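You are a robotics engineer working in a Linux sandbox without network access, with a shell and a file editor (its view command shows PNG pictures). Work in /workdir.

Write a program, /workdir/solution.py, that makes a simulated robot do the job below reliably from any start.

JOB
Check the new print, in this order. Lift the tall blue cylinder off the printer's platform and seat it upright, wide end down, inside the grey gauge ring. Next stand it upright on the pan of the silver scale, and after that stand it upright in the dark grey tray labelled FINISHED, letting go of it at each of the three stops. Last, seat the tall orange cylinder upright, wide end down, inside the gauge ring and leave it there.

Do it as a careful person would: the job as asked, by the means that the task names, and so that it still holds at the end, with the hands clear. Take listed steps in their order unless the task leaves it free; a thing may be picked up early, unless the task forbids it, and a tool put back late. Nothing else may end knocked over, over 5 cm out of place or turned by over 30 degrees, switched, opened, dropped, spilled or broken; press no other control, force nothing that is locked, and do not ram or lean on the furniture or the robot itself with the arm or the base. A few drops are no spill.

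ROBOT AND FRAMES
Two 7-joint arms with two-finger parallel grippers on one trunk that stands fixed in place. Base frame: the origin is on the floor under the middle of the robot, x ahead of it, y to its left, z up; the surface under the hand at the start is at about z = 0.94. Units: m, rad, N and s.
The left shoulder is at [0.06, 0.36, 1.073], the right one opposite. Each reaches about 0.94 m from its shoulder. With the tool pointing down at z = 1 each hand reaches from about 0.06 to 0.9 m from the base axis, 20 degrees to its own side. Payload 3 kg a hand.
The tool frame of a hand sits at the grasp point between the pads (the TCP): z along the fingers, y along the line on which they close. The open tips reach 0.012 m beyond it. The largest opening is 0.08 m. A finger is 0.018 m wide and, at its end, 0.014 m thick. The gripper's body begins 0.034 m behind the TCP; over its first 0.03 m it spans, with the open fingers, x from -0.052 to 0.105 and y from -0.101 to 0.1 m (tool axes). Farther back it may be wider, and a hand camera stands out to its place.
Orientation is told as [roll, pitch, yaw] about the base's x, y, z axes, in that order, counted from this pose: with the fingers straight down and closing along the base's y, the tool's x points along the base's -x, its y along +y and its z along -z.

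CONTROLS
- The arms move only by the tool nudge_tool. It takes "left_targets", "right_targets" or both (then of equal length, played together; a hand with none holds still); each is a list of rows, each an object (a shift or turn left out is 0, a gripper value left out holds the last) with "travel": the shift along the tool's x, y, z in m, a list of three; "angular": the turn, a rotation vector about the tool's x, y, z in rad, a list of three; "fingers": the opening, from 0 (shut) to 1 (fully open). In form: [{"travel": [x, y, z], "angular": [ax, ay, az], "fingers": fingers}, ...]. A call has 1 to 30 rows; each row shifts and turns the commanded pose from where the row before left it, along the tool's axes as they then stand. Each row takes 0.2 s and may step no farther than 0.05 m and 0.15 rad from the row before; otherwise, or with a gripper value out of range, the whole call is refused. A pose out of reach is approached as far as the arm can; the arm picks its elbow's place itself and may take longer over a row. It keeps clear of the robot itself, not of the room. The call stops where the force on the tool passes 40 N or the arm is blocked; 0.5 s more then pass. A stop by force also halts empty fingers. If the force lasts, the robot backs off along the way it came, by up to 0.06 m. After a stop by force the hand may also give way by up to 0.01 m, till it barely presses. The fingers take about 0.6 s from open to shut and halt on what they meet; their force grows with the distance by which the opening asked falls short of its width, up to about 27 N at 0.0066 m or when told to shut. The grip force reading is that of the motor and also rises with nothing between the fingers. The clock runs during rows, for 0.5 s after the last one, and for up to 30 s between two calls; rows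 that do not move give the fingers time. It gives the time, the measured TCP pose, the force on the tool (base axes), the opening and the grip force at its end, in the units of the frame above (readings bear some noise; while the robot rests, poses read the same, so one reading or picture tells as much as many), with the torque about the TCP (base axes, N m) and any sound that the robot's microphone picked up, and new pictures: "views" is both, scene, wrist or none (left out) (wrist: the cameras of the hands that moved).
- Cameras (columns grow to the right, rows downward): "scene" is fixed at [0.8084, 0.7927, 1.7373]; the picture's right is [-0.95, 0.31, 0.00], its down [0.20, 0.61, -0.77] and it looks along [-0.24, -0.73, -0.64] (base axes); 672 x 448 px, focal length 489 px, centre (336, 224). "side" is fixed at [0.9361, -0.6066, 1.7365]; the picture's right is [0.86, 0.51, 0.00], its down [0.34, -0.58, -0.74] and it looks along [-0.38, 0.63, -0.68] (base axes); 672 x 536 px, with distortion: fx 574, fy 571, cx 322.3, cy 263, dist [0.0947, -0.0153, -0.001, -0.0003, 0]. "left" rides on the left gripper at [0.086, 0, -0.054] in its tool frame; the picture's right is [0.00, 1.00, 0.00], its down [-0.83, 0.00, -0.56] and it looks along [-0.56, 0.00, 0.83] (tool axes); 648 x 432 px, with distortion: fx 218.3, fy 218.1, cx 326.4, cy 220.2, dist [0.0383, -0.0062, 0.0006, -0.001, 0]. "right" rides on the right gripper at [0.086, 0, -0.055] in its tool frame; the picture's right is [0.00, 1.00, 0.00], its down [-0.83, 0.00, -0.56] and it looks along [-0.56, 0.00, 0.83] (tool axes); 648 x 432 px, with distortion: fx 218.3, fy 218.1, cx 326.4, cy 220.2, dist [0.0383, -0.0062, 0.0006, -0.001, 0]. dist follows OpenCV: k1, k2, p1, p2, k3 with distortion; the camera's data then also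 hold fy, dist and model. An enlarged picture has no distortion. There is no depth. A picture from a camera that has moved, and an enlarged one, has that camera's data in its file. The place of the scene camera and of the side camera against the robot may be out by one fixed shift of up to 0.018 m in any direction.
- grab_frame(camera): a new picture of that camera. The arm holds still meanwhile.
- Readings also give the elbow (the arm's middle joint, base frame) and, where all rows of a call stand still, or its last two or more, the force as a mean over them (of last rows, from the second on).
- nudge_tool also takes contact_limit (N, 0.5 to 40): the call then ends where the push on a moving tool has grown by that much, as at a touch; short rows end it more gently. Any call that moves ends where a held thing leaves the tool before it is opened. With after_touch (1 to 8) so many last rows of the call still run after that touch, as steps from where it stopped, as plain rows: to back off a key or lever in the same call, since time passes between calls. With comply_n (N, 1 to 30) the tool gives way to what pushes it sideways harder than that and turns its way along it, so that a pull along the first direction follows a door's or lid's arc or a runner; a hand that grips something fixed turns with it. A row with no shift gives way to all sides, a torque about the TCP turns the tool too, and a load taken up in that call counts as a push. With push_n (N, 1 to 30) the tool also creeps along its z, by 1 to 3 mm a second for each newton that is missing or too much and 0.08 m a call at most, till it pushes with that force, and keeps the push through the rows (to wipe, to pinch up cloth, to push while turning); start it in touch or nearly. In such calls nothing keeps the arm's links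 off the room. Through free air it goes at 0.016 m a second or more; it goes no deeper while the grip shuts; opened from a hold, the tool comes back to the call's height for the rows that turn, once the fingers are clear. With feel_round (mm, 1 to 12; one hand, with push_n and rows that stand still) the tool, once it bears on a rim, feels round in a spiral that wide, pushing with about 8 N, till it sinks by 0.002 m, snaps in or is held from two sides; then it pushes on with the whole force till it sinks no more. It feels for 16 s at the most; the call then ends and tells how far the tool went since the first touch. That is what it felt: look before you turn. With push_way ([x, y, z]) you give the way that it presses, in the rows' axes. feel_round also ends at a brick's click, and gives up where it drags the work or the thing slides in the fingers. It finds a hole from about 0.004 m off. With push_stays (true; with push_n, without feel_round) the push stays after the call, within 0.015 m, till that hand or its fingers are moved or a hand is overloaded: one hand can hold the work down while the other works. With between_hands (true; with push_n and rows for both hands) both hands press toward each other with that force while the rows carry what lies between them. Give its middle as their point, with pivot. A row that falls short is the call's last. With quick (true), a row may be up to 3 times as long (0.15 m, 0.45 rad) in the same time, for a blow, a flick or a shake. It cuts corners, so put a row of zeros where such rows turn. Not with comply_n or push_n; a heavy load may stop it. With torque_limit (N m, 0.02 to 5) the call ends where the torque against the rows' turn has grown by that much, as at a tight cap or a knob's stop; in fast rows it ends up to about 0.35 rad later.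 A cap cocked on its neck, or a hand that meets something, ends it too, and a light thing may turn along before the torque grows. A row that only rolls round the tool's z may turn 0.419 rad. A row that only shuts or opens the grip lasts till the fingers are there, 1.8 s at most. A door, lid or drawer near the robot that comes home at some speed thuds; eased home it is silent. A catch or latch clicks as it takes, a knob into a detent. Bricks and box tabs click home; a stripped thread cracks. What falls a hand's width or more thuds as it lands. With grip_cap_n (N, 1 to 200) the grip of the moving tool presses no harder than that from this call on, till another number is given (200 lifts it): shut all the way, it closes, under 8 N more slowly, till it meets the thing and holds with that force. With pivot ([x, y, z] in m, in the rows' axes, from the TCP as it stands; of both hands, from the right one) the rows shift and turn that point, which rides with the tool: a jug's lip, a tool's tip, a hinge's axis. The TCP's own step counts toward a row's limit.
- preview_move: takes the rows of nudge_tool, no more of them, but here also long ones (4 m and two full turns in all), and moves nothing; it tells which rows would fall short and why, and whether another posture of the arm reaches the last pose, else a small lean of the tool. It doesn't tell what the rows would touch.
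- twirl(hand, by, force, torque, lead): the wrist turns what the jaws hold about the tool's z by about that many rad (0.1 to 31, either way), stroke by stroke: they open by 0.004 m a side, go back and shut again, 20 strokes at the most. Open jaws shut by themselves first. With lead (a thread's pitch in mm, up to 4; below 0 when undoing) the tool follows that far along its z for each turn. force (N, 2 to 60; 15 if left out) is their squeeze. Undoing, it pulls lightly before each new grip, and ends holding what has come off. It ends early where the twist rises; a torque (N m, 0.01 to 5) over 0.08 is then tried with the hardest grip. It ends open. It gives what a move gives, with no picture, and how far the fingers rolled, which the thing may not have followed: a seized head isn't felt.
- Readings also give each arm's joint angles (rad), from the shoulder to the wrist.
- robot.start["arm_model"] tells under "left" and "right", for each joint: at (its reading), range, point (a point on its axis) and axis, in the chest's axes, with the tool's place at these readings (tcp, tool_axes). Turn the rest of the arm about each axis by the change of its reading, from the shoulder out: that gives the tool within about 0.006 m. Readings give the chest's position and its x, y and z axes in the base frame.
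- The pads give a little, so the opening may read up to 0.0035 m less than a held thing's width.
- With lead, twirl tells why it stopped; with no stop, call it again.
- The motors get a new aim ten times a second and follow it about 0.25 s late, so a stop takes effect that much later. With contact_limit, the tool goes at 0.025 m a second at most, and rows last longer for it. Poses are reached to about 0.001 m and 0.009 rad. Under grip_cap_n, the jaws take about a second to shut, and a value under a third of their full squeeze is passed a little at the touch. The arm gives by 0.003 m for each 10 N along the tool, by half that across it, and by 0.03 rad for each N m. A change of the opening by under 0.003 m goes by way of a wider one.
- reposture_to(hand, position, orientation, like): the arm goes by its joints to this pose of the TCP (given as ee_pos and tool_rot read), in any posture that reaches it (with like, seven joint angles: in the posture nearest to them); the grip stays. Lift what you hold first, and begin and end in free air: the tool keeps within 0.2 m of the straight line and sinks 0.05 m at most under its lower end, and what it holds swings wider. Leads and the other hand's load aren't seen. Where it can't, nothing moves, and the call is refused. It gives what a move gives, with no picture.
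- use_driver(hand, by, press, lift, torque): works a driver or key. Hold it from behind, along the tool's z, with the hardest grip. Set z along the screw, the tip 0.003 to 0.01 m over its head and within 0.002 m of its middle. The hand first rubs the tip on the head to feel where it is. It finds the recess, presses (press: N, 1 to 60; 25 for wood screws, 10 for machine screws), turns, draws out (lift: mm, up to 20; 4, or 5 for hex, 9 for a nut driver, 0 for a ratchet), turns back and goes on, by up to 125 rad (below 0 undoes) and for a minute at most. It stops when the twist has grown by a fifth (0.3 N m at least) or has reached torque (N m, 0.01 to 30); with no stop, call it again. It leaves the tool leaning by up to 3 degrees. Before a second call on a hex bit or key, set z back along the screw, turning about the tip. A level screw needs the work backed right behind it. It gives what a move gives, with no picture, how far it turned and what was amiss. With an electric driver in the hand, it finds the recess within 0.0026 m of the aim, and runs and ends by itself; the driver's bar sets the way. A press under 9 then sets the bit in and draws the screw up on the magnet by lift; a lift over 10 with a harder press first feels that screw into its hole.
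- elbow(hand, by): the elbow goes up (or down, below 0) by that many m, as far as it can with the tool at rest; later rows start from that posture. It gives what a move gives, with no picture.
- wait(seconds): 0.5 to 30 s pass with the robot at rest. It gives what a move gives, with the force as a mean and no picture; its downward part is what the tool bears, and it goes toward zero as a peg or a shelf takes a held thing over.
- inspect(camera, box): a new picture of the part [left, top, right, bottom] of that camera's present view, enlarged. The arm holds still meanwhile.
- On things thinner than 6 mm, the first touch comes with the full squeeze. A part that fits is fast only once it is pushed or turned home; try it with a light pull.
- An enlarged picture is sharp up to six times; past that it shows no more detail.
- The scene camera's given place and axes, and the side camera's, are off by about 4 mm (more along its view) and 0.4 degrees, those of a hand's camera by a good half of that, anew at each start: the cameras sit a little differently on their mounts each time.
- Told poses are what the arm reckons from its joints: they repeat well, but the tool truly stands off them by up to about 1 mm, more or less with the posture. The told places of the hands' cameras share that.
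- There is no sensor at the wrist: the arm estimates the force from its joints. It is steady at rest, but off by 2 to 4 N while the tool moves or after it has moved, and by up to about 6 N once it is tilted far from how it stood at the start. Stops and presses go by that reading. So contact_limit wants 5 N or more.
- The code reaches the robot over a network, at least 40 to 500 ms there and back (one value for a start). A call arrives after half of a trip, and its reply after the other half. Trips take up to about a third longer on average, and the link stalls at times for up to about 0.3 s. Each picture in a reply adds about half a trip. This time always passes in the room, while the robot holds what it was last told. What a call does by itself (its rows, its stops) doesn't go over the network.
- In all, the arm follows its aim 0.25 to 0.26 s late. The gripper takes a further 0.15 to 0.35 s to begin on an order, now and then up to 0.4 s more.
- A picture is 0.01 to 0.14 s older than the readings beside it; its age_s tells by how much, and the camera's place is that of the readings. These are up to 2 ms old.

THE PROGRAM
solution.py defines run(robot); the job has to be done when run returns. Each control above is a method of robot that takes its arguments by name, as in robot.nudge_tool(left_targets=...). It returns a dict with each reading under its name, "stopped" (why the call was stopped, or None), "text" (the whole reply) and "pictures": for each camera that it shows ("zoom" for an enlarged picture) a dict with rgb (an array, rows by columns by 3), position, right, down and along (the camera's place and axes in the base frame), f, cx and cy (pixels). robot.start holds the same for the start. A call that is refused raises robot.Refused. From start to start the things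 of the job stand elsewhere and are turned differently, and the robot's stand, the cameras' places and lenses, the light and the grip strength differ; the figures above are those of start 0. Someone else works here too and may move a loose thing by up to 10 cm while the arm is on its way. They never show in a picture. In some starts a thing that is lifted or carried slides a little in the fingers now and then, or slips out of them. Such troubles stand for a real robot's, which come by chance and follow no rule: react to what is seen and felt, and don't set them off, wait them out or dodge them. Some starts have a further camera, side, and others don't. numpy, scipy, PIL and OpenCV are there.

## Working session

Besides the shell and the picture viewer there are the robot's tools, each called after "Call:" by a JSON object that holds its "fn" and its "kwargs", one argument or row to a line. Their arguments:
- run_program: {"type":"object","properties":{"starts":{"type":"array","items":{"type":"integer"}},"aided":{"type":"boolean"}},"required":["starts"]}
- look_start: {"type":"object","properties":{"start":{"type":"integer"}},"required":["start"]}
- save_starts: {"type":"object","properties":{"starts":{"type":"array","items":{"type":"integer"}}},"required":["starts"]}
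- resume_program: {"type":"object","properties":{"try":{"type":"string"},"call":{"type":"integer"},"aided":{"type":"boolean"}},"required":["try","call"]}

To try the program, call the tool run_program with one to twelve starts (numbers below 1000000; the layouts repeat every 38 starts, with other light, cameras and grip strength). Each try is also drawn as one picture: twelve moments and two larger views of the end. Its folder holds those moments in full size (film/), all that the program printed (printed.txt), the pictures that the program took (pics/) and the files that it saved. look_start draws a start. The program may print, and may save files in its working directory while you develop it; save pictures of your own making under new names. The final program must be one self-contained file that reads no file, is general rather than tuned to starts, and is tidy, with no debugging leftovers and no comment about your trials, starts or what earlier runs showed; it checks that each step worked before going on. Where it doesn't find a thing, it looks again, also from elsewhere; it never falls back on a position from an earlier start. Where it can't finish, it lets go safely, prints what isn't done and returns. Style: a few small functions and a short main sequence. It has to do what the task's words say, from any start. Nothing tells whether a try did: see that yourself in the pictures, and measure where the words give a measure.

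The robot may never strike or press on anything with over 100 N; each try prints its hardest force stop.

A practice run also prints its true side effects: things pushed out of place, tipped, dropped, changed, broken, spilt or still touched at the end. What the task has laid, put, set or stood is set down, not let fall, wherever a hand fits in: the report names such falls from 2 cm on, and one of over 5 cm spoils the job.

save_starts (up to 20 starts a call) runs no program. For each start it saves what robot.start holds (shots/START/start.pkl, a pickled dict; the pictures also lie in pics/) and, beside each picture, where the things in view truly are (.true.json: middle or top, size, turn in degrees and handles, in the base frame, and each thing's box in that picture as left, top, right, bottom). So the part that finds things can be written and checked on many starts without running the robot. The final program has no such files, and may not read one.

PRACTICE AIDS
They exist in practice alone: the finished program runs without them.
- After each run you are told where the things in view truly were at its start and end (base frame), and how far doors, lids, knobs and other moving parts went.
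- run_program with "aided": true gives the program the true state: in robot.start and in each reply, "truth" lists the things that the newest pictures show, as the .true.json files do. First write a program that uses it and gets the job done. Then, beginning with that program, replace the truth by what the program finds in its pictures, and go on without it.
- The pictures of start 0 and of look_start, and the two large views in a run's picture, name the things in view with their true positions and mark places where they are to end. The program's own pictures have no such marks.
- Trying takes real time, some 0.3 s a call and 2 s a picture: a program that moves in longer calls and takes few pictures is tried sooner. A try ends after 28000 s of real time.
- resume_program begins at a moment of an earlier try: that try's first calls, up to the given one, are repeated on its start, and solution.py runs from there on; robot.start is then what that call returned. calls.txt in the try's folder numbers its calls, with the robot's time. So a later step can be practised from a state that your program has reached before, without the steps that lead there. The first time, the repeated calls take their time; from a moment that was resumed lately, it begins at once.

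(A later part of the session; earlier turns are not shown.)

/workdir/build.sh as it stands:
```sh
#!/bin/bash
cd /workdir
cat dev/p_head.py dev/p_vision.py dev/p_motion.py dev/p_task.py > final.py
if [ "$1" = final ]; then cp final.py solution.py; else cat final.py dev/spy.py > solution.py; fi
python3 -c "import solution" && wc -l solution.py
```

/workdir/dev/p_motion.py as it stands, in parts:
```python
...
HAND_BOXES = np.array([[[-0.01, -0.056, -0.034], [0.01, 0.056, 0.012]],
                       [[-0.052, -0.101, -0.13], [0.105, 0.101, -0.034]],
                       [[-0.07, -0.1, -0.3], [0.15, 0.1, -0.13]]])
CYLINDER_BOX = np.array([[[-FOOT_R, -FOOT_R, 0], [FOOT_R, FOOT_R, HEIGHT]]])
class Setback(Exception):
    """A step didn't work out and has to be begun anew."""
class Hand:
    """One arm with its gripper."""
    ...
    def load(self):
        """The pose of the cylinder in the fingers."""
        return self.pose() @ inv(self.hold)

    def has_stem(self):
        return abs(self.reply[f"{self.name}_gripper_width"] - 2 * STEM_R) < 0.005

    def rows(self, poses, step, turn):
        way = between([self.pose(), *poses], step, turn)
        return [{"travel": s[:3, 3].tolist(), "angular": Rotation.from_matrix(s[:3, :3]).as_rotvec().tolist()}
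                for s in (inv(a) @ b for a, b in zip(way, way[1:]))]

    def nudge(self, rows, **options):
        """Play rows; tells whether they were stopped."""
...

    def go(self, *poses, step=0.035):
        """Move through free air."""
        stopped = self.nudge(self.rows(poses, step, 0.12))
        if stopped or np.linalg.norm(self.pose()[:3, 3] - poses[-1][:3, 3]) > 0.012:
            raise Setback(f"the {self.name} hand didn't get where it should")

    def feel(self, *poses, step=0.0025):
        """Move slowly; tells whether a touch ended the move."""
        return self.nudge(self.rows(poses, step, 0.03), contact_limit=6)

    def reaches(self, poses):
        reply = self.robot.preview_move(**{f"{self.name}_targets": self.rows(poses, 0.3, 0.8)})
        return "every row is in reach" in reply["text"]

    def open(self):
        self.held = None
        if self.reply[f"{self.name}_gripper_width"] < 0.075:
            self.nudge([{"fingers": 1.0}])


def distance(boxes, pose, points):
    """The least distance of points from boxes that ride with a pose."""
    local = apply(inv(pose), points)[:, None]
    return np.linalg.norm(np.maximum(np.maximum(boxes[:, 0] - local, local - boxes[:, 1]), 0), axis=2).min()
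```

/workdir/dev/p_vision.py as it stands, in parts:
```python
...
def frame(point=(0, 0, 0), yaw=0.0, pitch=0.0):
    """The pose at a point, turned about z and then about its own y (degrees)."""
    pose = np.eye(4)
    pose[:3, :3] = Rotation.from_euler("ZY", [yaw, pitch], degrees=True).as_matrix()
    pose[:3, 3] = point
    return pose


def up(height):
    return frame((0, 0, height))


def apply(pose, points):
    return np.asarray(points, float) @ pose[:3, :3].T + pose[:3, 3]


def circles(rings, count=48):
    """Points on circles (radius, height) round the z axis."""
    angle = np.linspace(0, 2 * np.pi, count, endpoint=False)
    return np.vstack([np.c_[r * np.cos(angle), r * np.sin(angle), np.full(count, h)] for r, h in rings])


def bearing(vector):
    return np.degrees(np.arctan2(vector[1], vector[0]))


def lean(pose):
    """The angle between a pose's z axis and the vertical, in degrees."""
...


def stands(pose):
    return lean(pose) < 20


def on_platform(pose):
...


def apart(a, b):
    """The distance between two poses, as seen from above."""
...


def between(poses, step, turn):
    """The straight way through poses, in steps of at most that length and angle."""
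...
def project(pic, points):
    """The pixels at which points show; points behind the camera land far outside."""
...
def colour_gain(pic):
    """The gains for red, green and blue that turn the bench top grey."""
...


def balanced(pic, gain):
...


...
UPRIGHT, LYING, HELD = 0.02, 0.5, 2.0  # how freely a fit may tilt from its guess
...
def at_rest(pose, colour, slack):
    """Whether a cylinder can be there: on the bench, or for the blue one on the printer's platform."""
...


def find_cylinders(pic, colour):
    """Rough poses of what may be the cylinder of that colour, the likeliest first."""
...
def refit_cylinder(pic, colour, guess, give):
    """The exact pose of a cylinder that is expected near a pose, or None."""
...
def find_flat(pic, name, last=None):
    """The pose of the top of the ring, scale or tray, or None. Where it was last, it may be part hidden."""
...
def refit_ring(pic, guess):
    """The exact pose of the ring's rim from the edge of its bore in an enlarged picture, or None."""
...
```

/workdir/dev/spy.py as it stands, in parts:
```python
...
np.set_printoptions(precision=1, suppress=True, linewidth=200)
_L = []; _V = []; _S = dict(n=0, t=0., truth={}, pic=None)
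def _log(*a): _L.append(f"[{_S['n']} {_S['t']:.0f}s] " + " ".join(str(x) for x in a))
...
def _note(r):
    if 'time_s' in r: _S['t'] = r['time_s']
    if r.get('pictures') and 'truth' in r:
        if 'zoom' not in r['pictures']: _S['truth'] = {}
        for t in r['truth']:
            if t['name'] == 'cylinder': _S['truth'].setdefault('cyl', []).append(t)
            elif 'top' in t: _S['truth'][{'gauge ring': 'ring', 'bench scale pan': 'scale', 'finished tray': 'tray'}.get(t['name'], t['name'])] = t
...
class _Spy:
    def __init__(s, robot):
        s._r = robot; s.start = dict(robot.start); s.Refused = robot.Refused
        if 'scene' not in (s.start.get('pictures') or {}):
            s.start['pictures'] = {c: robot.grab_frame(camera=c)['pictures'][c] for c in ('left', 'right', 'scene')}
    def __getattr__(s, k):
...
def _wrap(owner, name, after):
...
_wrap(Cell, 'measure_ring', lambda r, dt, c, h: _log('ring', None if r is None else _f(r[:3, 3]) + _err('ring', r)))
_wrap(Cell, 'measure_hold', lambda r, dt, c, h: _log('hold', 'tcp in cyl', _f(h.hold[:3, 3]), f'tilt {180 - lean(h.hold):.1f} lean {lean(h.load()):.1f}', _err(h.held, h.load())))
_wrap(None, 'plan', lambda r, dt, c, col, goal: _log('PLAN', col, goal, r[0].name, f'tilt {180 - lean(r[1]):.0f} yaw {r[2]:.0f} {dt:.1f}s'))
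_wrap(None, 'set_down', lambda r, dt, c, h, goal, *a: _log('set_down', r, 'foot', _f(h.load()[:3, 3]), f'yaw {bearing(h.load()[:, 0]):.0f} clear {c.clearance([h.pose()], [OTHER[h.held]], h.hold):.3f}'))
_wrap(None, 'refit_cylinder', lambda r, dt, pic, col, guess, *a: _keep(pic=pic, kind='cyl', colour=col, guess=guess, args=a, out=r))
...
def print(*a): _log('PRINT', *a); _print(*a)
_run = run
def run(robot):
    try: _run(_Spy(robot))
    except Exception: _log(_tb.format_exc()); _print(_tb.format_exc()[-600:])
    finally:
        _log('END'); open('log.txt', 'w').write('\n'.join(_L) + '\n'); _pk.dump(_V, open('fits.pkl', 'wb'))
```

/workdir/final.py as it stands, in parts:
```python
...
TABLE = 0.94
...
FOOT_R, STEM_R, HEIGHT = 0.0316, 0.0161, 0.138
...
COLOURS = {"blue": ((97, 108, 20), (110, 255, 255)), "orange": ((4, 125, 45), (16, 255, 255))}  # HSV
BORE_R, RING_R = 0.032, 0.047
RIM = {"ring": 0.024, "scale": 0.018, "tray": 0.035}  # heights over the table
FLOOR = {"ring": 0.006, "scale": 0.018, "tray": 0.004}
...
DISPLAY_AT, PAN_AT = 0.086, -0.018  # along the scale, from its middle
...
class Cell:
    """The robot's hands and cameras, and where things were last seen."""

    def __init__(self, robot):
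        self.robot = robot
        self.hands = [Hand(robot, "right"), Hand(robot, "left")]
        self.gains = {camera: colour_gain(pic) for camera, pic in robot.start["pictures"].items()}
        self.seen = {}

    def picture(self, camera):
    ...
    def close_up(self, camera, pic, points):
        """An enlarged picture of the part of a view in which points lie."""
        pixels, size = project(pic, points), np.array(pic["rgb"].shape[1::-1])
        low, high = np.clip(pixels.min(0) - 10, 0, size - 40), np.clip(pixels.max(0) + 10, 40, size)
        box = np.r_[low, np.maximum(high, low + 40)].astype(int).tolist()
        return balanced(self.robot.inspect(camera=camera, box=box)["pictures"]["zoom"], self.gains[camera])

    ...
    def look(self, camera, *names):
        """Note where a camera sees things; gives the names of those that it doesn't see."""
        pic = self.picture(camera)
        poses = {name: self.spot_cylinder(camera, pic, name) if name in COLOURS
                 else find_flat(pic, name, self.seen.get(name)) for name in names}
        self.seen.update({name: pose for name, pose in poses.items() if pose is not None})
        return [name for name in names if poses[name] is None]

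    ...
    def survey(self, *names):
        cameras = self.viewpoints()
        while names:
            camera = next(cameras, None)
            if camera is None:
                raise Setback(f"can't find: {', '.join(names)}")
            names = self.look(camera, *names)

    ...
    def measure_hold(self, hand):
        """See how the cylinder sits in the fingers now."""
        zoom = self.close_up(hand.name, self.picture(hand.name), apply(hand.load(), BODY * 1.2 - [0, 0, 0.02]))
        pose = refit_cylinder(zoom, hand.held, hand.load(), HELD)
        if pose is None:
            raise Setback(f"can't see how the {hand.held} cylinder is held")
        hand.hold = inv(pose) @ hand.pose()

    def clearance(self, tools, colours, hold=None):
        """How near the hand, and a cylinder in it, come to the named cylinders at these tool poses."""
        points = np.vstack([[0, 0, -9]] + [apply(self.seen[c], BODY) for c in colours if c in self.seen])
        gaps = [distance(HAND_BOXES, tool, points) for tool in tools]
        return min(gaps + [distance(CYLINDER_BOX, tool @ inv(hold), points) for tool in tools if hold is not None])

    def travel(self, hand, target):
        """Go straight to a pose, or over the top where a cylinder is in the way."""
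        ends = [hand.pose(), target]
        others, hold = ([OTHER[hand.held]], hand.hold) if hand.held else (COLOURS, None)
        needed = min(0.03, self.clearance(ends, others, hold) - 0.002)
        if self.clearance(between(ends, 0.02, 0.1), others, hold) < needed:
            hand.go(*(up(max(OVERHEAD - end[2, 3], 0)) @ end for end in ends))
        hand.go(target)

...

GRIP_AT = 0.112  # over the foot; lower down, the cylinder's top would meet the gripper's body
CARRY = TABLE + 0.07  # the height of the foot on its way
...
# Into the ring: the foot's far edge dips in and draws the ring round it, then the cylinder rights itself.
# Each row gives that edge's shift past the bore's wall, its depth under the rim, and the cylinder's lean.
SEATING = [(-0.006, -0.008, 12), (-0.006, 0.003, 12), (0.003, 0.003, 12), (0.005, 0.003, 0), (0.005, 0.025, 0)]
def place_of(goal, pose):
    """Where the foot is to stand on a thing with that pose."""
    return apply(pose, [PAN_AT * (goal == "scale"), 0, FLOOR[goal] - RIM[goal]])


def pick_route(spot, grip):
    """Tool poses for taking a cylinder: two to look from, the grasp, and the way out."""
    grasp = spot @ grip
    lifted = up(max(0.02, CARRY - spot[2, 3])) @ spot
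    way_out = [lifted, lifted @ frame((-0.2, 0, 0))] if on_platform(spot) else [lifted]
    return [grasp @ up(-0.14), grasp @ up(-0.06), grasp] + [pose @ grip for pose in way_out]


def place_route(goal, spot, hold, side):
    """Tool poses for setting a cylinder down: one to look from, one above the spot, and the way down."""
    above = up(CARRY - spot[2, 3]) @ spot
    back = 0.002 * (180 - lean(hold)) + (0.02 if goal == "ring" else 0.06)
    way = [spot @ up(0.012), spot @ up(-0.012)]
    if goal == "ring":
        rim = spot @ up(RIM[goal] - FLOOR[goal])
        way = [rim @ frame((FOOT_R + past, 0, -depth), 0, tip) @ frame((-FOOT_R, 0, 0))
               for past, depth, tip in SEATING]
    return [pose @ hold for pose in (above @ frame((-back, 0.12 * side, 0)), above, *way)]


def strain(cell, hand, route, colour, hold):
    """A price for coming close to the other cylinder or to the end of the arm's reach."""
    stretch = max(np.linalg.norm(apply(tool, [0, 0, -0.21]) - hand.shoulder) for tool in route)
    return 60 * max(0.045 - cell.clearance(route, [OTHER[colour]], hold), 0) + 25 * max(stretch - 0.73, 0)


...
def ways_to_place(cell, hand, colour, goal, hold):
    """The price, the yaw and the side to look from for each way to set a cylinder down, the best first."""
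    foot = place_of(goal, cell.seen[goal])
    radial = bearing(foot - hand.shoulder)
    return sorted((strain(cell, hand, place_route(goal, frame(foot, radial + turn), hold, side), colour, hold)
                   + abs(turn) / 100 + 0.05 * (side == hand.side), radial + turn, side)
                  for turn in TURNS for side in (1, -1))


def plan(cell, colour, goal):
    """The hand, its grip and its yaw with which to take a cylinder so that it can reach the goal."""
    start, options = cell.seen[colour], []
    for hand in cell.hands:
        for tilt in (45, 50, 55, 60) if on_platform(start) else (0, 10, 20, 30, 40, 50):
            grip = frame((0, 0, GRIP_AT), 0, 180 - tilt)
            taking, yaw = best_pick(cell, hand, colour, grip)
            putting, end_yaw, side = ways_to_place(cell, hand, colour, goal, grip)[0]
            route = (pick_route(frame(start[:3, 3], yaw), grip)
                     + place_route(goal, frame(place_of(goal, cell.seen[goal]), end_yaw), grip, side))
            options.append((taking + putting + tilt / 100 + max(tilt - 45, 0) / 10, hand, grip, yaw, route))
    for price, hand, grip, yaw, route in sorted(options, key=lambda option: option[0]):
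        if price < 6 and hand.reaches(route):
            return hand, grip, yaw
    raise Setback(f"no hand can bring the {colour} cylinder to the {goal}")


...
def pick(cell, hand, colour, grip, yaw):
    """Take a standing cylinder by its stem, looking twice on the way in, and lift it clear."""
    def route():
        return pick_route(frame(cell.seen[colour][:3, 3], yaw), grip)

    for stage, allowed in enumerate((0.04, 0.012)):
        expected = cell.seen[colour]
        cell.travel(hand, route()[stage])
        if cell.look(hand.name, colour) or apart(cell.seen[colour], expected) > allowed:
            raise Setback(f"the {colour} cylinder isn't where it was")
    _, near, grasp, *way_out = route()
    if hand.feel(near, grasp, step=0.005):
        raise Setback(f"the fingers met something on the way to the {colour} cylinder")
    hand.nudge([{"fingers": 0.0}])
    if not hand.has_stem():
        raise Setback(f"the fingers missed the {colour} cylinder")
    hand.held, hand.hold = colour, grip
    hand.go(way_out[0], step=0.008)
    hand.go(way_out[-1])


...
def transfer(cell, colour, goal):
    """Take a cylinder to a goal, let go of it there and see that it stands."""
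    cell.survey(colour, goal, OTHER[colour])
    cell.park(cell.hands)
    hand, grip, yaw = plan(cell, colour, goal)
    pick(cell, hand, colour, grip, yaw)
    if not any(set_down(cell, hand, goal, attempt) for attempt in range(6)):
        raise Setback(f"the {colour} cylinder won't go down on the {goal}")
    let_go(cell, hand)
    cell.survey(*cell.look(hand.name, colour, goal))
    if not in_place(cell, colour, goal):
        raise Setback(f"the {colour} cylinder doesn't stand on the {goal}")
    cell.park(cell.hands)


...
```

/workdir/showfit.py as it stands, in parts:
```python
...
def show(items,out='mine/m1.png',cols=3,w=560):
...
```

```bash
cd /workdir
cat > dev/p_task.py <<'E'


# ---------------------------------------------------------------- the workplace

BODY = circles([(FOOT_R, 0), (FOOT_R, 0.012)] + [(STEM_R, h) for h in np.linspace(0.05, HEIGHT, 5)], 12)
OTHER = {"blue": "orange", "orange": "blue"}
OVERHEAD = TABLE + 0.29  # at this height of the tool a held cylinder passes over a standing one

# Places to look from: x, y towards the hand's own side, z and the hand's tilt.
LOOKOUTS = [(0.38, 0.2, 1.35, 0), (0.52, 0.2, 1.3, 20), (0.56, 0.3, 1.33, -15), (0.32, 0.05, 1.28, 0)]


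class Cell:
    """The robot's hands and cameras, and where things were last seen."""

    def __init__(self, robot):
        self.robot = robot
        self.hands = [Hand(robot, "right"), Hand(robot, "left")]
        self.gains = {camera: colour_gain(pic) for camera, pic in robot.start["pictures"].items()}
        self.seen = {}

    def holder(self):
        return next((hand for hand in self.hands if hand.held), None)

    def picture(self, camera):
        return balanced(self.robot.grab_frame(camera=camera)["pictures"][camera], self.gains[camera])

    def close_up(self, camera, pic, points):
        """An enlarged picture of the part of a view in which points lie."""
        pixels, size = project(pic, points), np.array(pic["rgb"].shape[1::-1])
        low, high = np.clip(pixels.min(0) - 10, 0, size - 40), np.clip(pixels.max(0) + 10, 40, size)
        box = np.r_[low, np.maximum(high, low + 40)].astype(int).tolist()
        return balanced(self.robot.inspect(camera=camera, box=box)["pictures"]["zoom"], self.gains[camera])

    def spot_cylinder(self, camera, pic, colour):
        for guess in find_cylinders(pic, colour)[:4]:
            zoom = self.close_up(camera, pic, apply(guess, BODY))
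            for give in (UPRIGHT, LYING) if stands(guess) else (LYING,):
                pose = refit_cylinder(zoom, colour, guess, give)
                if pose is not None and at_rest(pose, colour, 0.03):
                    return pose
        return None

    def look(self, camera, *names):
        """Note where a camera sees things; gives the names of those that it doesn't see."""
        pic = self.picture(camera)
        poses = {name: self.spot_cylinder(camera, pic, name) if name in COLOURS
                 else find_flat(pic, name, self.seen.get(name)) for name in names}
        self.seen.update({name: pose for name, pose in poses.items() if pose is not None})
        return [name for name in names if poses[name] is None]

    def viewpoints(self):
        """Cameras to look through: the hands' as they stand, then led elsewhere, then the fixed ones."""
        yield from (hand.name for hand in sorted(self.hands, key=Hand.parked))
        for x, y, z, tilt in [] if self.holder() else LOOKOUTS:
            for hand in self.hands:
                self.withdraw()
                self.travel(hand, frame((x, y * hand.side, z), 0, 180 - tilt))
                yield hand.name
        self.withdraw()
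        yield from (camera for camera in ("scene", "side") if camera in self.gains)

    def survey(self, names, also=(), cameras=None):
        """Look until the named things are found; those under also are noted where they show."""
        for camera in cameras or self.viewpoints():
            names = [name for name in self.look(camera, *dict.fromkeys([*names, *also])) if name in names]
            if not names:
                return
        raise Setback(f"can't find: {', '.join(names)}")

    def confirm(self, name, allowed, **how):
        """Look at a thing again, and see that nothing has moved."""
        before = dict(self.seen)
        self.survey([name], **how)
        for thing, pose in before.items():
            if apart(pose, self.seen[thing]) > allowed or stands(pose) != stands(self.seen[thing]):
                raise Setback(f"not where it was: {thing}")

    def measure_ring(self, hand):
        """The exact pose of the ring, as the hand's camera sees it."""
        points = apply(self.seen["ring"], circles([(RING_R + 0.005, 0)]))
        zoom = self.close_up(hand.name, self.picture(hand.name), points)
        for shift in (0, -0.003, 0.003):
            pose = refit_ring(zoom, self.seen["ring"] @ up(shift))
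            if pose is not None:
                return pose
        raise Setback("can't make out the ring's bore")

    def measure_hold(self, hand):
        """See how the cylinder sits in the fingers now."""
        pic = self.picture(hand.name)
        for swing in (0, 25, -25, 50):
            guess = hand.pose() @ frame(pitch=swing) @ inv(hand.hold)
            zoom = self.close_up(hand.name, pic, apply(guess, BODY * 1.2 - [0, 0, 0.02]))
            pose = refit_cylinder(zoom, hand.held, guess, HELD)
            if pose is not None and np.linalg.norm((inv(pose) @ hand.pose())[:2, 3]) < STEM_R:
                hand.hold = inv(pose) @ hand.pose()
                return
        raise Setback(f"can't see how the {hand.held} cylinder is held")

    def clearance(self, tools, colours, hold=None):
        """How near the hand, and a cylinder in it, come to the named cylinders at these tool poses."""
        points = np.vstack([[0, 0, -9]] + [apply(self.seen[c], BODY) for c in colours if c in self.seen])
        gaps = [distance(HAND_BOXES, tool, points) for tool in tools]
        if hold is not None:
            gaps += [distance(CYLINDER_BOX, tool @ inv(hold), points) for tool in tools]
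        return min(gaps)

    def travel(self, hand, target):
        """Go straight to a pose, or over the top where a cylinder is in the way."""
        ends = [hand.pose(), target]
        others, hold = ([OTHER[hand.held]], hand.hold) if hand.held else (COLOURS, None)
        needed = min(0.03, self.clearance(ends, others, hold) - 0.002)
        if self.clearance(between(ends, 0.02, 0.1), others, hold) < needed:
            hand.go(*(up(max(OVERHEAD - end[2, 3], 0)) @ end for end in ends))
        hand.go(target)

    def withdraw(self):
        """Open the empty hands and park them."""
        for hand in self.hands:
            if not hand.held and not hand.parked():
                hand.open()
                if hand.pose()[2, 3] < TABLE + 0.2 or hand.pose()[0, 3] > 0.7:
                    hand.back_off(0.08)
                self.travel(hand, hand.home)


# ---------------------------------------------------------------- planning

GRIP_AT = 0.112  # over the foot; lower down, the cylinder's top would meet the gripper's body
CARRY = TABLE + 0.07  # the height of the foot on its way
TURNS = range(-90, 91, 10)
DROOP = 28  # the lean at which a cylinder comes to hang in a light grip
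HANG_TILT = 20  # the angle between hand and cylinder once a fallen one has been righted
ROOM = {"ring": 0.05, "scale": 0.14, "tray": 0.12, "blue": 0.12, "orange": 0.12}  # radii to keep out of

# Into the ring: the foot's far edge dips in and draws the ring round it, then the cylinder rights itself.
# Each row gives that edge's shift past the bore's wall, its depth under the rim, and the cylinder's lean.
SEATING = [(-0.006, -0.008, 12), (-0.006, 0.003, 12), (0.003, 0.003, 12), (0.005, 0.003, 0), (0.005, 0.025, 0)]


def grip(tilt):
    """The tool's pose on the stem, in the cylinder's frame."""
    return frame((0, 0, GRIP_AT), 0, 180 - tilt)


def place_of(goal, pose):
    """Where the foot is to stand on a thing with that pose."""
    return apply(pose, [PAN_AT * (goal == "scale"), 0, FLOOR[goal] - RIM[goal]])


def aligned(pose, yaw):
    """The nearest yaw at which the fingers close squarely on a cylinder's stem."""
    return yaw if stands(pose) else yaw + (bearing(pose[:3, 2]) - yaw + 90) % 180 - 90


def pick_route(pose, yaw, tilt):
    """Tool poses for taking a cylinder: two to look from, the grasp, and the way out."""
    grasp = frame(apply(pose, [0, 0, GRIP_AT]), aligned(pose, yaw), 180 - tilt)
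    way_out = [up(max(0.02, CARRY + GRIP_AT - grasp[2, 3])) @ grasp]
    if on_platform(pose):
        way_out.append(frame(apply(frame(yaw=yaw), [-0.2, 0, 0])) @ way_out[0])
    return [grasp @ up(-0.14), grasp @ up(-0.06), grasp, *way_out]


def place_route(goal, spot, hold, side=0):
    """Tool poses for setting a cylinder down: one to look from, one above the spot, and the way down."""
    above = up(CARRY - spot[2, 3]) @ spot
    back = 0.002 * (180 - lean(hold)) + (0.02 if goal == "ring" else 0.06)
    way = [spot @ up(-0.016)]
    if goal == "ring":
        rim = spot @ up(RIM[goal] - FLOOR[goal])
        way = [rim @ frame((FOOT_R + past, 0, -depth), 0, tip) @ frame((-FOOT_R, 0, 0))
               for past, depth, tip in SEATING]
    return [pose @ hold for pose in (above @ frame((-back, 0.12 * side, 0)), above, *way)]


def strain(cell, hand, route, colour, hold):
    """A price for coming close to the other cylinder or to the end of the arm's reach."""
    stretch = max(np.linalg.norm(apply(tool, [0, 0, -0.21]) - hand.shoulder) for tool in route)
    return 60 * max(0.045 - cell.clearance(route, [OTHER[colour]], hold), 0) + 25 * max(stretch - 0.73, 0)


def ways_to_pick(cell, hand, colour, tilt):
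    """The price and the yaw of each way to take a cylinder, the best first."""
    pose, ways = cell.seen[colour], []
    radial = bearing(pose[:3, 3] - hand.shoulder)
    for turn in TURNS if stands(pose) and not on_platform(pose) else [0]:
        yaw = aligned(pose, radial + turn)
        route = pick_route(pose, yaw, tilt)
        ways.append((strain(cell, hand, route, colour, inv(pose) @ route[2]) + abs(yaw - radial) / 100, yaw))
    return sorted(ways)


def ways_to_place(cell, hand, colour, goal, hold):
    """The price, the yaw and the side to look from for each way to set a cylinder down, the best first."""
    foot = place_of(goal, cell.seen[goal])
    radial = bearing(foot - hand.shoulder)
    return sorted((strain(cell, hand, place_route(goal, frame(foot, radial + turn), hold, side), colour, hold)
                   + abs(turn) / 100 + 0.05 * (side == hand.side), radial + turn, side)
                  for turn in TURNS for side in (1, -1))


def tilts(pose):
    """The hand's leans that suit a cylinder; in the printer it has to stay under the gantry."""
    if on_platform(pose):
        return (45, 50, 55, 60) if stands(pose) else ()
    return (0, 10, 20, 30, 40, 50) if stands(pose) else (0, 15)


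def plan(cell, colour, goal):
    """The hand, its yaw and its tilt with which to take a cylinder so that it can reach the goal."""
    start, foot, options = cell.seen[colour], place_of(goal, cell.seen[goal]), []
    for hand in cell.hands:
        for tilt in tilts(start):
            hold = grip(tilt if stands(start) else HANG_TILT)
            taking, yaw = ways_to_pick(cell, hand, colour, tilt)[0]
            putting, end_yaw, side = ways_to_place(cell, hand, colour, goal, hold)[0]
            route = pick_route(start, yaw, tilt) + place_route(goal, frame(foot, end_yaw), hold, side)
            options.append((taking + putting + tilt / 100 + max(tilt - 45, 0) / 10, hand, yaw, tilt, route))
    for price, hand, yaw, tilt, route in sorted(options, key=lambda option: option[0]):
        if price < 6 and hand.reaches(route):
            return hand, yaw, tilt
    raise Setback(f"no hand can bring the {colour} cylinder to the {goal}")


def free_spot(cell, hand):
    """A place on the bench near the held cylinder that is clear of the other things."""
    def price(spot):
        room = min(apart(spot, pose) - ROOM[name] for name, pose in cell.seen.items() if name != hand.held)
        return apart(spot, hand.load()) + 10 * max(0.06 - room, 0)

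    places = ((x, y, TABLE) for x in np.arange(0.3, 0.55, 0.02) for y in np.arange(-0.24, 0.4, 0.02))
    return min((frame(place, bearing(place - hand.shoulder)) for place in places), key=price)


# ---------------------------------------------------------------- the steps

STEPS = [("blue", "ring"), ("blue", "scale"), ("blue", "tray"), ("orange", "ring")]


def pick(cell, hand, colour, yaw, tilt):
    """Take a cylinder by its stem, looking twice on the way in, and lift it clear."""
    for stage, (allowed, also) in enumerate(((0.04, [OTHER[colour]]), (0.012, []))):
        cell.travel(hand, pick_route(cell.seen[colour], yaw, tilt)[stage])
        cell.confirm(colour, allowed, also=also, cameras=[hand.name])
    pose = cell.seen[colour]
    _, near, grasp, *way_out = pick_route(pose, yaw, tilt)
    if not stands(pose):
        hand.nudge([{"fingers": 0.65}])
    if hand.feel(near, grasp, step=0.005):
        if hand.short_of(grasp) > 0.01:
            raise Setback(f"the fingers met something on the way to the {colour} cylinder")
        hand.back_off(0.002)
    hand.squeeze()
    if not hand.has_stem():
        raise Setback(f"the fingers missed the {colour} cylinder")
    hand.held, hand.hold = colour, grip(tilt) if stands(pose) else inv(pose) @ grasp
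    hand.go(way_out[0], step=0.008)
    hand.go(way_out[-1])


def let_hang(cell, hand):
    """Ease the grip on a cylinder that was taken lying, so that its foot swings down."""
    yaw = bearing(hand.pose()[:3, 1]) - 90
    droop = np.clip(np.degrees(np.arcsin(hand.load()[:3, 2] @ frame(yaw=yaw)[:3, 0])), -DROOP, DROOP)
    hand.squeeze(force=2, rows=10)
    hand.go(frame(hand.pose()[:3, 3], yaw, 180 - HANG_TILT + droop), turn=0.06)
    hand.squeeze(rows=3)
    hand.hold = grip(HANG_TILT)
    cell.measure_hold(hand)


def fetch(cell, colour, goal):
    """Find a cylinder and take it with the hand that suits; gives that hand."""
    cell.survey([colour, goal, *(name for name in ROOM if name not in cell.seen)], also=[OTHER[colour]])
    cell.withdraw()
    hand, yaw, tilt = plan(cell, colour, goal)
    pick(cell, hand, colour, yaw, tilt)
    if not stands(cell.seen[colour]):
        let_hang(cell, hand)
    return hand


def sight(cell, hand, goal, attempt):
    """Look at the goal from close by; gives the pose in which the held cylinder is to stand there."""
    ways = ways_to_place(cell, hand, hand.held, goal, hand.hold)
    ways = [way for way in ways if way[0] < ways[0][0] + 0.4]
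    _, yaw, side = ways[attempt % len(ways)]
    cell.travel(hand, place_route(goal, frame(place_of(goal, cell.seen[goal]), yaw), hand.hold, side)[0])
    cell.confirm(goal, 0.04, also=[OTHER[hand.held]])
    return frame(place_of(goal, cell.measure_ring(hand) if goal == "ring" else cell.seen[goal]), yaw)


def set_down(cell, hand, goal, spot):
    """Lower the held cylinder until it rests on the spot."""
    cell.travel(hand, place_route(goal, spot, hand.hold)[1])
    cell.measure_hold(hand)
    _, above, *way = place_route(goal, spot, hand.hold)
    touched = hand.feel(above, *way)
    if not touched or abs(hand.load()[2, 3] - spot[2, 3]) > (0.006 if goal == "ring" else 0.012):
        hand.go(above, step=0.008)
        raise Setback(f"the {hand.held} cylinder didn't come to rest on the {goal}")


def let_go(cell, hand):
    cell.seen[hand.held] = hand.load()
    hand.open()
    hand.back_off(0.14)


def put_aside(cell):
    """Stand a cylinder that is still in a hand on the bench."""
    hand = cell.holder()
    if hand:
        tool = free_spot(cell, hand) @ hand.hold
        cell.travel(hand, up(CARRY - TABLE) @ tool)
        hand.feel(up(-0.1) @ tool)
        let_go(cell, hand)


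def check(cell, colour, goal):
    """See that the cylinder stands where the goal wants it."""
    cell.survey([colour, goal])
    offset = cell.seen[colour][:3, 3] - place_of(goal, cell.seen[goal])
    centred = np.linalg.norm(offset[:2]) < (0.014 if goal == "ring" else 0.03)
    if not (stands(cell.seen[colour]) and centred and offset[2] < 0.014):
        raise Setback(f"the {colour} cylinder doesn't stand on the {goal}")


def transfer(cell, colour, goal, attempt):
    """One try at taking a cylinder to a goal and letting go of it there; every fourth takes it anew."""
    if attempt % 4 == 3:
        put_aside(cell)
    cell.withdraw()
    hand = cell.holder() or fetch(cell, colour, goal)
    set_down(cell, hand, goal, sight(cell, hand, goal, attempt))
    let_go(cell, hand)
    check(cell, colour, goal)


def succeeds(step, cell, *arguments):
    try:
        step(cell, *arguments)
        return True
    except (Setback, cell.robot.Refused) as setback:
        print(f"Setback: {setback}.")
        return False


def accomplish(cell, colour, goal):
    return any(succeeds(transfer, cell, colour, goal, attempt) for attempt in range(10))


def run(robot):
    cell = Cell(robot)
    left = list(STEPS)
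    while left and accomplish(cell, *left[0]):
        left.pop(0)
    if not left and not (succeeds(check, cell, "blue", "tray") or accomplish(cell, "blue", "tray")):
        left = [("blue", "tray")]
    succeeds(put_aside, cell)
    succeeds(Cell.withdraw, cell)
    for colour, goal in left:
        print(f"Not done: the {colour} cylinder to the {goal}.")
E
python3 - <<'E'
p='dev/p_motion.py'; s=open(p).read()
s=s.replace('''    def has_stem(self):''','''    def short_of(self, pose):
        return np.linalg.norm(self.pose()[:3, 3] - pose[:3, 3])

    def parked(self):
        return self.short_of(self.home) < 0.02

    def has_stem(self):''')
s=s.replace('''    def go(self, *poses, step=0.035):
        """Move through free air."""
        stopped = self.nudge(self.rows(poses, step, 0.12))
        if stopped or np.linalg.norm(self.pose()[:3, 3] - poses[-1][:3, 3]) > 0.012:
            raise Setback(f"the {self.name} hand didn't get where it should")
''','''    def go(self, *poses, step=0.035, turn=0.12):
        """Move through free air."""
        if self.nudge(self.rows(poses, step, turn)) or self.short_of(poses[-1]) > 0.012:
            raise Setback(f"the {self.name} hand didn't get where it should")

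    def back_off(self, length):
        """Draw the hand back along its fingers, as far as it can."""
        self.nudge(self.rows([self.pose() @ up(-length)], 0.02, 0.12))
''')
s=s.replace('''    def open(self):''','''    def squeeze(self, force=200, rows=1):
        self.nudge([{"fingers": 0.0}] * rows, grip_cap_n=force)

    def open(self):''')
open(p,'w').write(s)
p='dev/p_vision.py'; s=open(p).read()
s=s.replace("return lean(pose) < 20","return lean(pose) < 7")
open(p,'w').write(s)
p='dev/spy.py'; s=open(p).read()
s=s.replace("""_wrap(None, 'plan', lambda r, dt, c, col, goal: _log('PLAN', col, goal, r[0].name, f'tilt {180 - lean(r[1]):.0f} yaw {r[2]:.0f} {dt:.1f}s'))""",
"""_wrap(None, 'plan', lambda r, dt, c, col, goal: _log('PLAN', col, goal, r[0].name, f'tilt {r[2]:.0f} yaw {r[1]:.0f} {dt:.1f}s'))""")
s=s.replace("_log('set_down', r, 'foot'","_log('set_down', 'foot'")
s=s.replace("f'tilt {180 - lean(h.hold):.1f} lean","f'tilt {np.degrees(np.arctan2(h.hold[0, 2], -h.hold[2, 2])):.1f} lean")
s=s.replace("""        if 'scene' not in (s.start.get('pictures') or {}):""","""        if 'scene' not in (s.start.get('pictures') or {}):
            _S['resumed'] = True""")
s=s.replace("""def run(robot):
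    try: _run""","""def run(robot):
    try:
        if 'scene' not in (robot.start.get('pictures') or {}): STEPS[:] = STEPS[_FROM:]
        _run""").replace("_L = []; _V","_FROM = 1\n_L = []; _V")
open(p,'w').write(s)
E
./build.sh; tail -12 dev/spy.py
```

```text
914 solution.py
_wrap(None, 'find_cylinders', lambda r, dt, pic, col: _keep(pic=pic, kind='find', colour=col, out=r))
_wrap(None, 'find_flat', lambda r, dt, pic, name, last=None: _keep(pic=pic, kind='flat', name=name, last=last, out=r))
_print = print
def print(*a): _log('PRINT', *a); _print(*a)
_run = run
def run(robot):
    try:
        if 'scene' not in (robot.start.get('pictures') or {}): STEPS[:] = STEPS[_FROM:]
        _run(_Spy(robot))
    except Exception: _log(_tb.format_exc()); _print(_tb.format_exc()[-600:])
    finally:
        _log('END'); open('log.txt', 'w').write('\n'.join(_L) + '\n'); _pk.dump(_V, open('fits.pkl', 'wb'))
```

Call:
{"fn": "resume_program", "kwargs": {
  "try": "015_start10",
  "call": 51,
  "aided": true
}}

```text
start 10: the program ran to its end; ended at 444 s after 185 calls; force stops 0; side effects: none; picture: runs/018_start10/film.png
truly, at the start (base frame, m): cylinder middle [0.91, -0.217, 1.113], turned 90.0 degrees; gauge ring top [0.58, -0.03, 0.946], turned 90.0 degrees; bench scale pan top [0.462, -0.2, 0.958], turned 90.0 degrees; finished tray top [0.513, 0.166, 0.944], turned 94.0 degrees; cylinder middle [0.379, 0.226, 1.009], turned 113.0 degrees; finished tray middle [0.513, 0.166, 0.957], turned 94.0 degrees
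truly, at the end (base frame, m): cylinder middle [0.512, 0.167, 1.013], turned 144.0 degrees; gauge ring top [0.61, -0.012, 0.946], turned 92.0 degrees; bench scale pan top [0.462, -0.2, 0.958], turned 90.0 degrees; finished tray top [0.513, 0.166, 0.944], turned 94.0 degrees; cylinder middle [0.61, -0.012, 1.015], turned 102.0 degrees
truly, parts that move: bench scale tare button slides from 0 (shut) to 2 (open) mm: -0 at the start, -0 to -0 on the way, -0 at the end; printer stop key slides from 0 (shut) to 3 (open) mm: -0 at the start, -0 to -0 on the way, -0 at the end; printer heat key slides from 0 (shut) to 3 (open) mm: -0 at the start, -0 to -0 on the way, -0 at the end; printer park key slides from 0 (shut) to 3 (open) mm: -0 at the start, -0 to -0 on the way, -0 at the end; printer print key slides from 0 (shut) to 3 (open) mm: -0 at the start, -0 to -0 on the way, -0 at the end; printer home key slides from 0 (shut) to 3 (open) mm: -0 at the start, -0 to -0 on the way, -0 at the end; print platform slides from 0 (shut) to 160 (open) mm: 0 at the start, 0 to 0 on the way, 0 at the end; printer power switch turns from -12 (shut) to 12 (open) degrees: 12 at the start, 12 to 12 on the way, 12 at the end
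Setback: the blue cylinder slipped out of the fingers.
Setback: the fingers met something on the way to the blue cylinder.
Setback: the fingers met something on the way to the blue cylinder.
Setback: the fingers met something on the way to the blue cylinder.
Setback: the fingers met something on the way to the blue cylinder.
Setback: the fingers met something on the way to the blue cylinder.
```

```bash
cd /workdir && sed -n 1,60p runs/018_start10/log.txt | cut -c1-170
```

```text
[5 103s] look right blue:(454.0,-30.4,975.5) lean97 err(-5.1,1.8,3.0) truetilt 97 scale:(477.5,-197.5,958.0) err(-2.5,2.5,0.0) ring:(582.5,-25.0,964.0) err(-3.5,2.0,0.0) 
[7 103s] look left orange:(380.4,223.3,936.2) err(1.2,-2.9,-3.8)  1.3s
[8 103s] PLAN blue scale right tilt 0 yaw 125 0.1s
[12 116s] look right blue:(457.0,-35.3,972.5) lean97 err(-2.1,-3.0,0.5) truetilt 97 orange:(377.7,222.9,941.8) err(-1.3,-3.0,1.8)  2.1s
[15 121s] look right blue:(457.1,-35.1,974.3) lean97 err(-2.0,-2.9,1.6) truetilt 97 0.9s
[17 128s]   move right (393.5,56.2,960.9) F (1.4,0.7,0.0) w 0.0519  
[19 134s] PRINT Setback: the blue cylinder slipped out of the fingers.
[24 142s] look right blue:(444.7,11.5,975.4) lean97 err(-5.1,0.0,3.2) truetilt 97 scale:(475.0,-197.5,958.0) err(-5.0,2.5,0.0) orange:NONE 3.4s
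[25 142s] PLAN blue scale left tilt 0 yaw -42 0.1s
[28 151s] look left blue:(448.6,8.7,968.1) lean97 err(-0.5,-2.2,-3.7) truetilt 97 orange:NONE 0.9s
[31 154s] look left blue:(448.5,8.5,969.1) lean97 err(-0.6,-2.2,-3.0) truetilt 97 1.0s
[33 160s]   move left (533.0,-64.4,976.1) F (-0.1,0.0,1.1) w 0.052 STOP 12 (left hand): touch; the commanded pose now lies on the row's line, as far along as 
[33 160s] PRINT Setback: the fingers met something on the way to the blue cylinder.
[38 168s] look right blue:(444.6,11.6,975.5) lean97 err(-5.2,0.1,3.2) truetilt 97 scale:(475.0,-197.5,958.0) err(-5.0,2.5,0.0) orange:NONE 3.1s
[39 168s] PLAN blue scale left tilt 0 yaw -42 0.0s
[42 177s] look left blue:(448.7,8.4,968.3) lean97 err(-0.5,-2.4,-3.7) truetilt 97 orange:NONE 0.8s
[45 180s] look left blue:(448.7,8.3,968.6) lean97 err(-0.5,-2.5,-3.4) truetilt 97 0.9s
[47 186s]   move left (532.5,-64.7,976.3) F (0.4,-0.5,-0.5) w 0.0519 STOP 11 (left hand): touch; the commanded pose now lies on the row's line, as far along as 
[47 186s] PRINT Setback: the fingers met something on the way to the blue cylinder.
[52 193s] look right blue:(444.7,11.7,975.3) lean97 err(-5.1,0.2,3.1) truetilt 97 scale:(475.0,-197.5,958.0) err(-5.0,2.5,0.0) orange:NONE 2.9s
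[53 193s] PLAN blue scale left tilt 0 yaw -42 0.1s
[56 202s] look left blue:(448.8,8.5,968.3) lean97 err(-0.3,-2.4,-3.5) truetilt 97 orange:NONE 0.9s
[59 205s] look left blue:(448.7,8.5,968.7) lean97 err(-0.5,-2.3,-3.4) truetilt 97 0.9s
[61 211s]   move left (532.8,-64.1,976.6) F (1.1,-0.4,-0.8) w 0.052 STOP 12 (left hand): touch; the commanded pose now lies on the row's line, as far along as 
[61 211s] PRINT Setback: the fingers met something on the way to the blue cylinder.
[66 218s] look right blue:(444.6,11.8,975.2) lean97 err(-5.1,0.4,3.0) truetilt 97 scale:(475.0,-197.5,958.0) err(-5.0,2.5,0.0) orange:NONE 3.4s
[67 218s] PLAN blue scale left tilt 0 yaw -42 0.1s
[70 227s] look left blue:(448.4,8.3,968.3) lean97 err(-0.8,-2.5,-3.7) truetilt 97 orange:NONE 1.2s
[73 231s] look left blue:(448.6,8.5,968.7) lean97 err(-0.5,-2.4,-3.2) truetilt 97 1.0s
[75 237s]   move left (533.4,-64.5,976.1) F (1.0,-0.6,0.5) w 0.0519 STOP 12 (left hand): touch; the commanded pose now lies on the row's line, as far along as 
[75 237s] PRINT Setback: the fingers met something on the way to the blue cylinder.
[80 245s] look right blue:(444.7,12.0,975.1) lean97 err(-5.1,0.6,2.8) truetilt 97 scale:(475.0,-197.5,958.0) err(-5.0,2.5,0.0) orange:NONE 3.2s
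[81 245s] PLAN blue scale left tilt 0 yaw -42 0.1s
[84 254s] look left blue:(448.6,8.6,968.4) lean97 err(-0.5,-2.3,-3.6) truetilt 97 orange:NONE 1.2s
[87 257s] look left blue:(448.4,8.6,968.8) lean97 err(-0.8,-2.3,-3.2) truetilt 97 0.9s
[89 263s]   move left (533.2,-63.9,976.4) F (0.6,-0.9,0.3) w 0.0519 STOP 11 (left hand): touch; the commanded pose now lies on the row's line, as far along as 
[89 263s] PRINT Setback: the fingers met something on the way to the blue cylinder.
[94 270s] look right blue:(444.9,12.6,974.6) lean97 err(-4.9,1.2,2.3) truetilt 97 scale:(475.0,-197.5,958.0) err(-5.0,2.5,0.0) orange:NONE 3.5s
[95 270s] PLAN blue scale left tilt 0 yaw -42 0.1s
[98 280s] look left blue:(448.5,8.7,968.2) lean97 err(-0.6,-2.1,-3.7) truetilt 97 orange:NONE 1.1s
[101 283s] look left blue:(448.4,8.6,968.9) lean97 err(-0.8,-2.2,-3.1) truetilt 97 0.8s
[103 289s]   move left (532.3,-64.3,955.4) F (0.7,0.0,0.0) w 0.0519  
[111 302s] hold tcp in cyl (-1.2,2.0,115.9) tilt 35.3 lean 42.9 err(-0.4,-2.3,-3.4) truetilt 43
[113 306s] look left scale:(475.0,-200.0,958.0) err(-5.0,0.0,0.0) orange:NONE 2.0s
[116 311s] hold tcp in cyl (-1.2,2.3,116.6) tilt 35.2 lean 0.2 err(-1.4,-3.3,-1.7) 
[117 318s]   move left (459.3,-197.9,1072.7) F (0.8,-0.1,1.3) w 0.0321 STOP 26 (left hand): touch; the commanded pose now lies on the row's line, as far along as 
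[117 318s] set_down foot (457.7,-199.6,956.1) yaw -75 clear 0.183
[121 322s] look left blue:(457.4,-200.5,956.1) err(-1.5,-3.6,-1.9)  scale:(480.0,-200.0,958.0) err(-0.0,0.0,0.0) 2.9s
[124 330s] look right blue:(453.5,-195.2,959.7) err(-5.3,1.8,1.7)  tray:(507.5,167.5,975.0) err(-5.5,1.5,0.0) orange:NONE 3.3s
[125 330s] PLAN blue tray right tilt 10 yaw 23 0.3s
[129 338s] look right blue:(452.6,-197.8,959.5) err(-6.2,-0.9,1.5)  orange:(373.4,227.8,940.9) err(-5.4,1.7,0.9)  2.3s
[132 342s] look right blue:(452.9,-197.8,959.6) err(-6.1,-0.9,1.6)  1.4s
[133 348s]   move right (452.6,-198.4,1071.7) F (-1.1,-1.6,-0.5) w 0.08  
[138 356s] look right tray:(510.0,162.5,975.0) err(-3.0,-3.5,0.0) orange:NONE 2.0s
[141 361s] hold tcp in cyl (-3.0,-2.7,112.7) tilt 10.4 lean 0.3 err(-1.5,-3.7,2.0) 
[142 369s]   move right (513.8,162.3,1058.2) F (-1.4,-2.3,2.0) w 0.0321  
[143 370s]   move right (514.1,162.2,1058.1) F (-0.3,-1.3,-1.5) w 0.0321 STOP 3 (right hand): touch; the commanded pose now lies on the row's line, as far along as 
[143 370s] set_down foot (510.4,163.6,945.4) yaw 120 clear 0.069
[147 374s] look right blue:(509.8,163.0,945.8) err(-2.0,-3.9,1.8)  tray:(512.5,160.0,975.0) err(-0.5,-6.0,0.0) 3.1s
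[150 383s] look right orange:NONE ring:(602.5,-7.5,964.0) err(-3.5,2.5,0.0) blue:(507.4,168.4,947.4) err(-4.5,1.3,3.4)  1.8s
```

View /workdir/runs/018_start10/film.png

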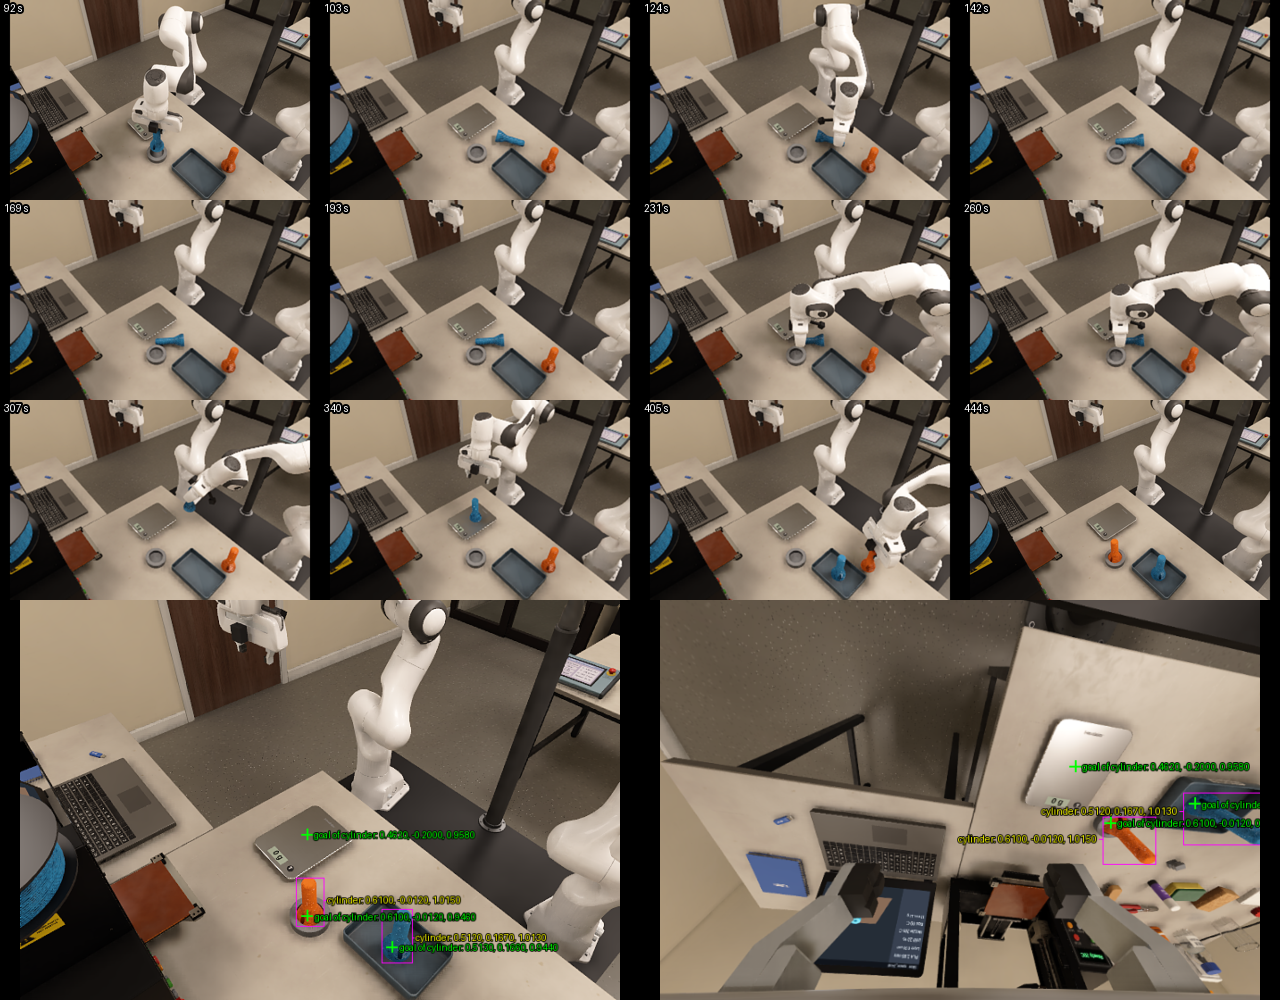

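```bash
cd /workdir && sed -n 68,76p runs/018_start10/calls.txt | tr '\n' ';'; cat > dev/e6.py <<'E'

def run(robot):
    s = robot.start; print(s['right_ee_pos'], s['right_gripper_width'], s['right_grasp_force'], s['stopped'], s['text'][:600])
    r = robot.grab_frame(camera='scene'); robot.grab_frame(camera='right')
    print([(t['centre'], t['tilt']) for t in r['truth'] if t['name'] == 'cylinder'])
E
cat final.py dev/e6.py > solution.py
```

```text
68 121.2 s grab_frame;69 121.9 s inspect;70 123.9 s nudge_tool;71 127.5 s nudge_tool;72 129.4 s nudge_tool;73 134.4 s nudge_tool;74 136.0 s nudge_tool;75 137.5 s nudge_tool;76 141.7 s nudge_tool;
```

Call:
{"fn": "resume_program", "kwargs": {
  "try": "018_start10",
  "call": 73,
  "aided": true
}}

```text
start 10: the program ran to its end; ended at 135 s after 2 calls; force stops 0; side effects: blue cylinder tipped; blue cylinder is still touched; picture: runs/019_start10/film.png
truly, at the start (base frame, m): cylinder middle [0.91, -0.217, 1.113], turned 90.0 degrees; gauge ring top [0.58, -0.03, 0.946], turned 90.0 degrees; bench scale pan top [0.462, -0.2, 0.958], turned 90.0 degrees; finished tray top [0.513, 0.166, 0.944], turned 94.0 degrees; cylinder middle [0.379, 0.226, 1.009], turned 113.0 degrees; finished tray middle [0.513, 0.166, 0.957], turned 94.0 degrees
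truly, at the end (base frame, m): cylinder middle [0.418, 0.023, 1.126], turned 22.0 degrees; gauge ring top [0.586, -0.027, 0.946], turned 91.0 degrees; bench scale pan top [0.462, -0.2, 0.958], turned 90.0 degrees; finished tray top [0.513, 0.166, 0.944], turned 94.0 degrees; cylinder middle [0.379, 0.226, 1.009], turned 113.0 degrees; finished tray middle [0.513, 0.166, 0.957], turned 94.0 degrees; gauge ring middle [0.586, -0.027, 0.952], turned 91.0 degrees; bench scale tare button middle [0.566, -0.145, 0.959], slid to -0.0 (shut 0.0, open 0.002); bench scale middle [0.48, -0.2, 0.949], turned 90.0 degrees; cube with shifted layers middle [0.731, 0.277, 0.952], turned 136.0 degrees
truly, parts that move: bench scale tare button slides from 0 (shut) to 2 (open) mm: -0 at the start, -0 to -0 on the way, -0 at the end
[0.3939, 0.0559, 1.1226] 0.0319 27.1 None time_s: 134.4
left_ee_pos: [0.4003, 0.4798, 1.3499]
left_tool_rot: [0.002, -0.002, -0.178]
left_wrist_force: [0.4, 0.6, -1.0]
left_wrist_torque: [-0.13, 0.08, 0.04]
left_gripper_width: 0.08
left_grasp_force: 0.1
left_joint angles: [0.091, -0.541, -0.269, 1.85, -0.143, 1.812, -0.354]
left_elbow: [-0.0318, 0.39, 1.385]
right_ee_pos: [0.3939, 0.0559, 1.1226]
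right_tool_rot: [0.003, 0.004, 2.177]
right_wrist_force: [0.5, -1.4, -1.0]
right_wrist_torque: [0.2, 0.02, 0.27]
right_gripper_width: 0.0319
right_grasp_force: 27.1
right_joint angles: [0.41, -0.084, 0.471, 2.021, 0.037, 1.201, -1.311]
right_
[([0.418, 0.023, 1.126], 98), ([0.379, 0.226, 1.009], 0)]
```

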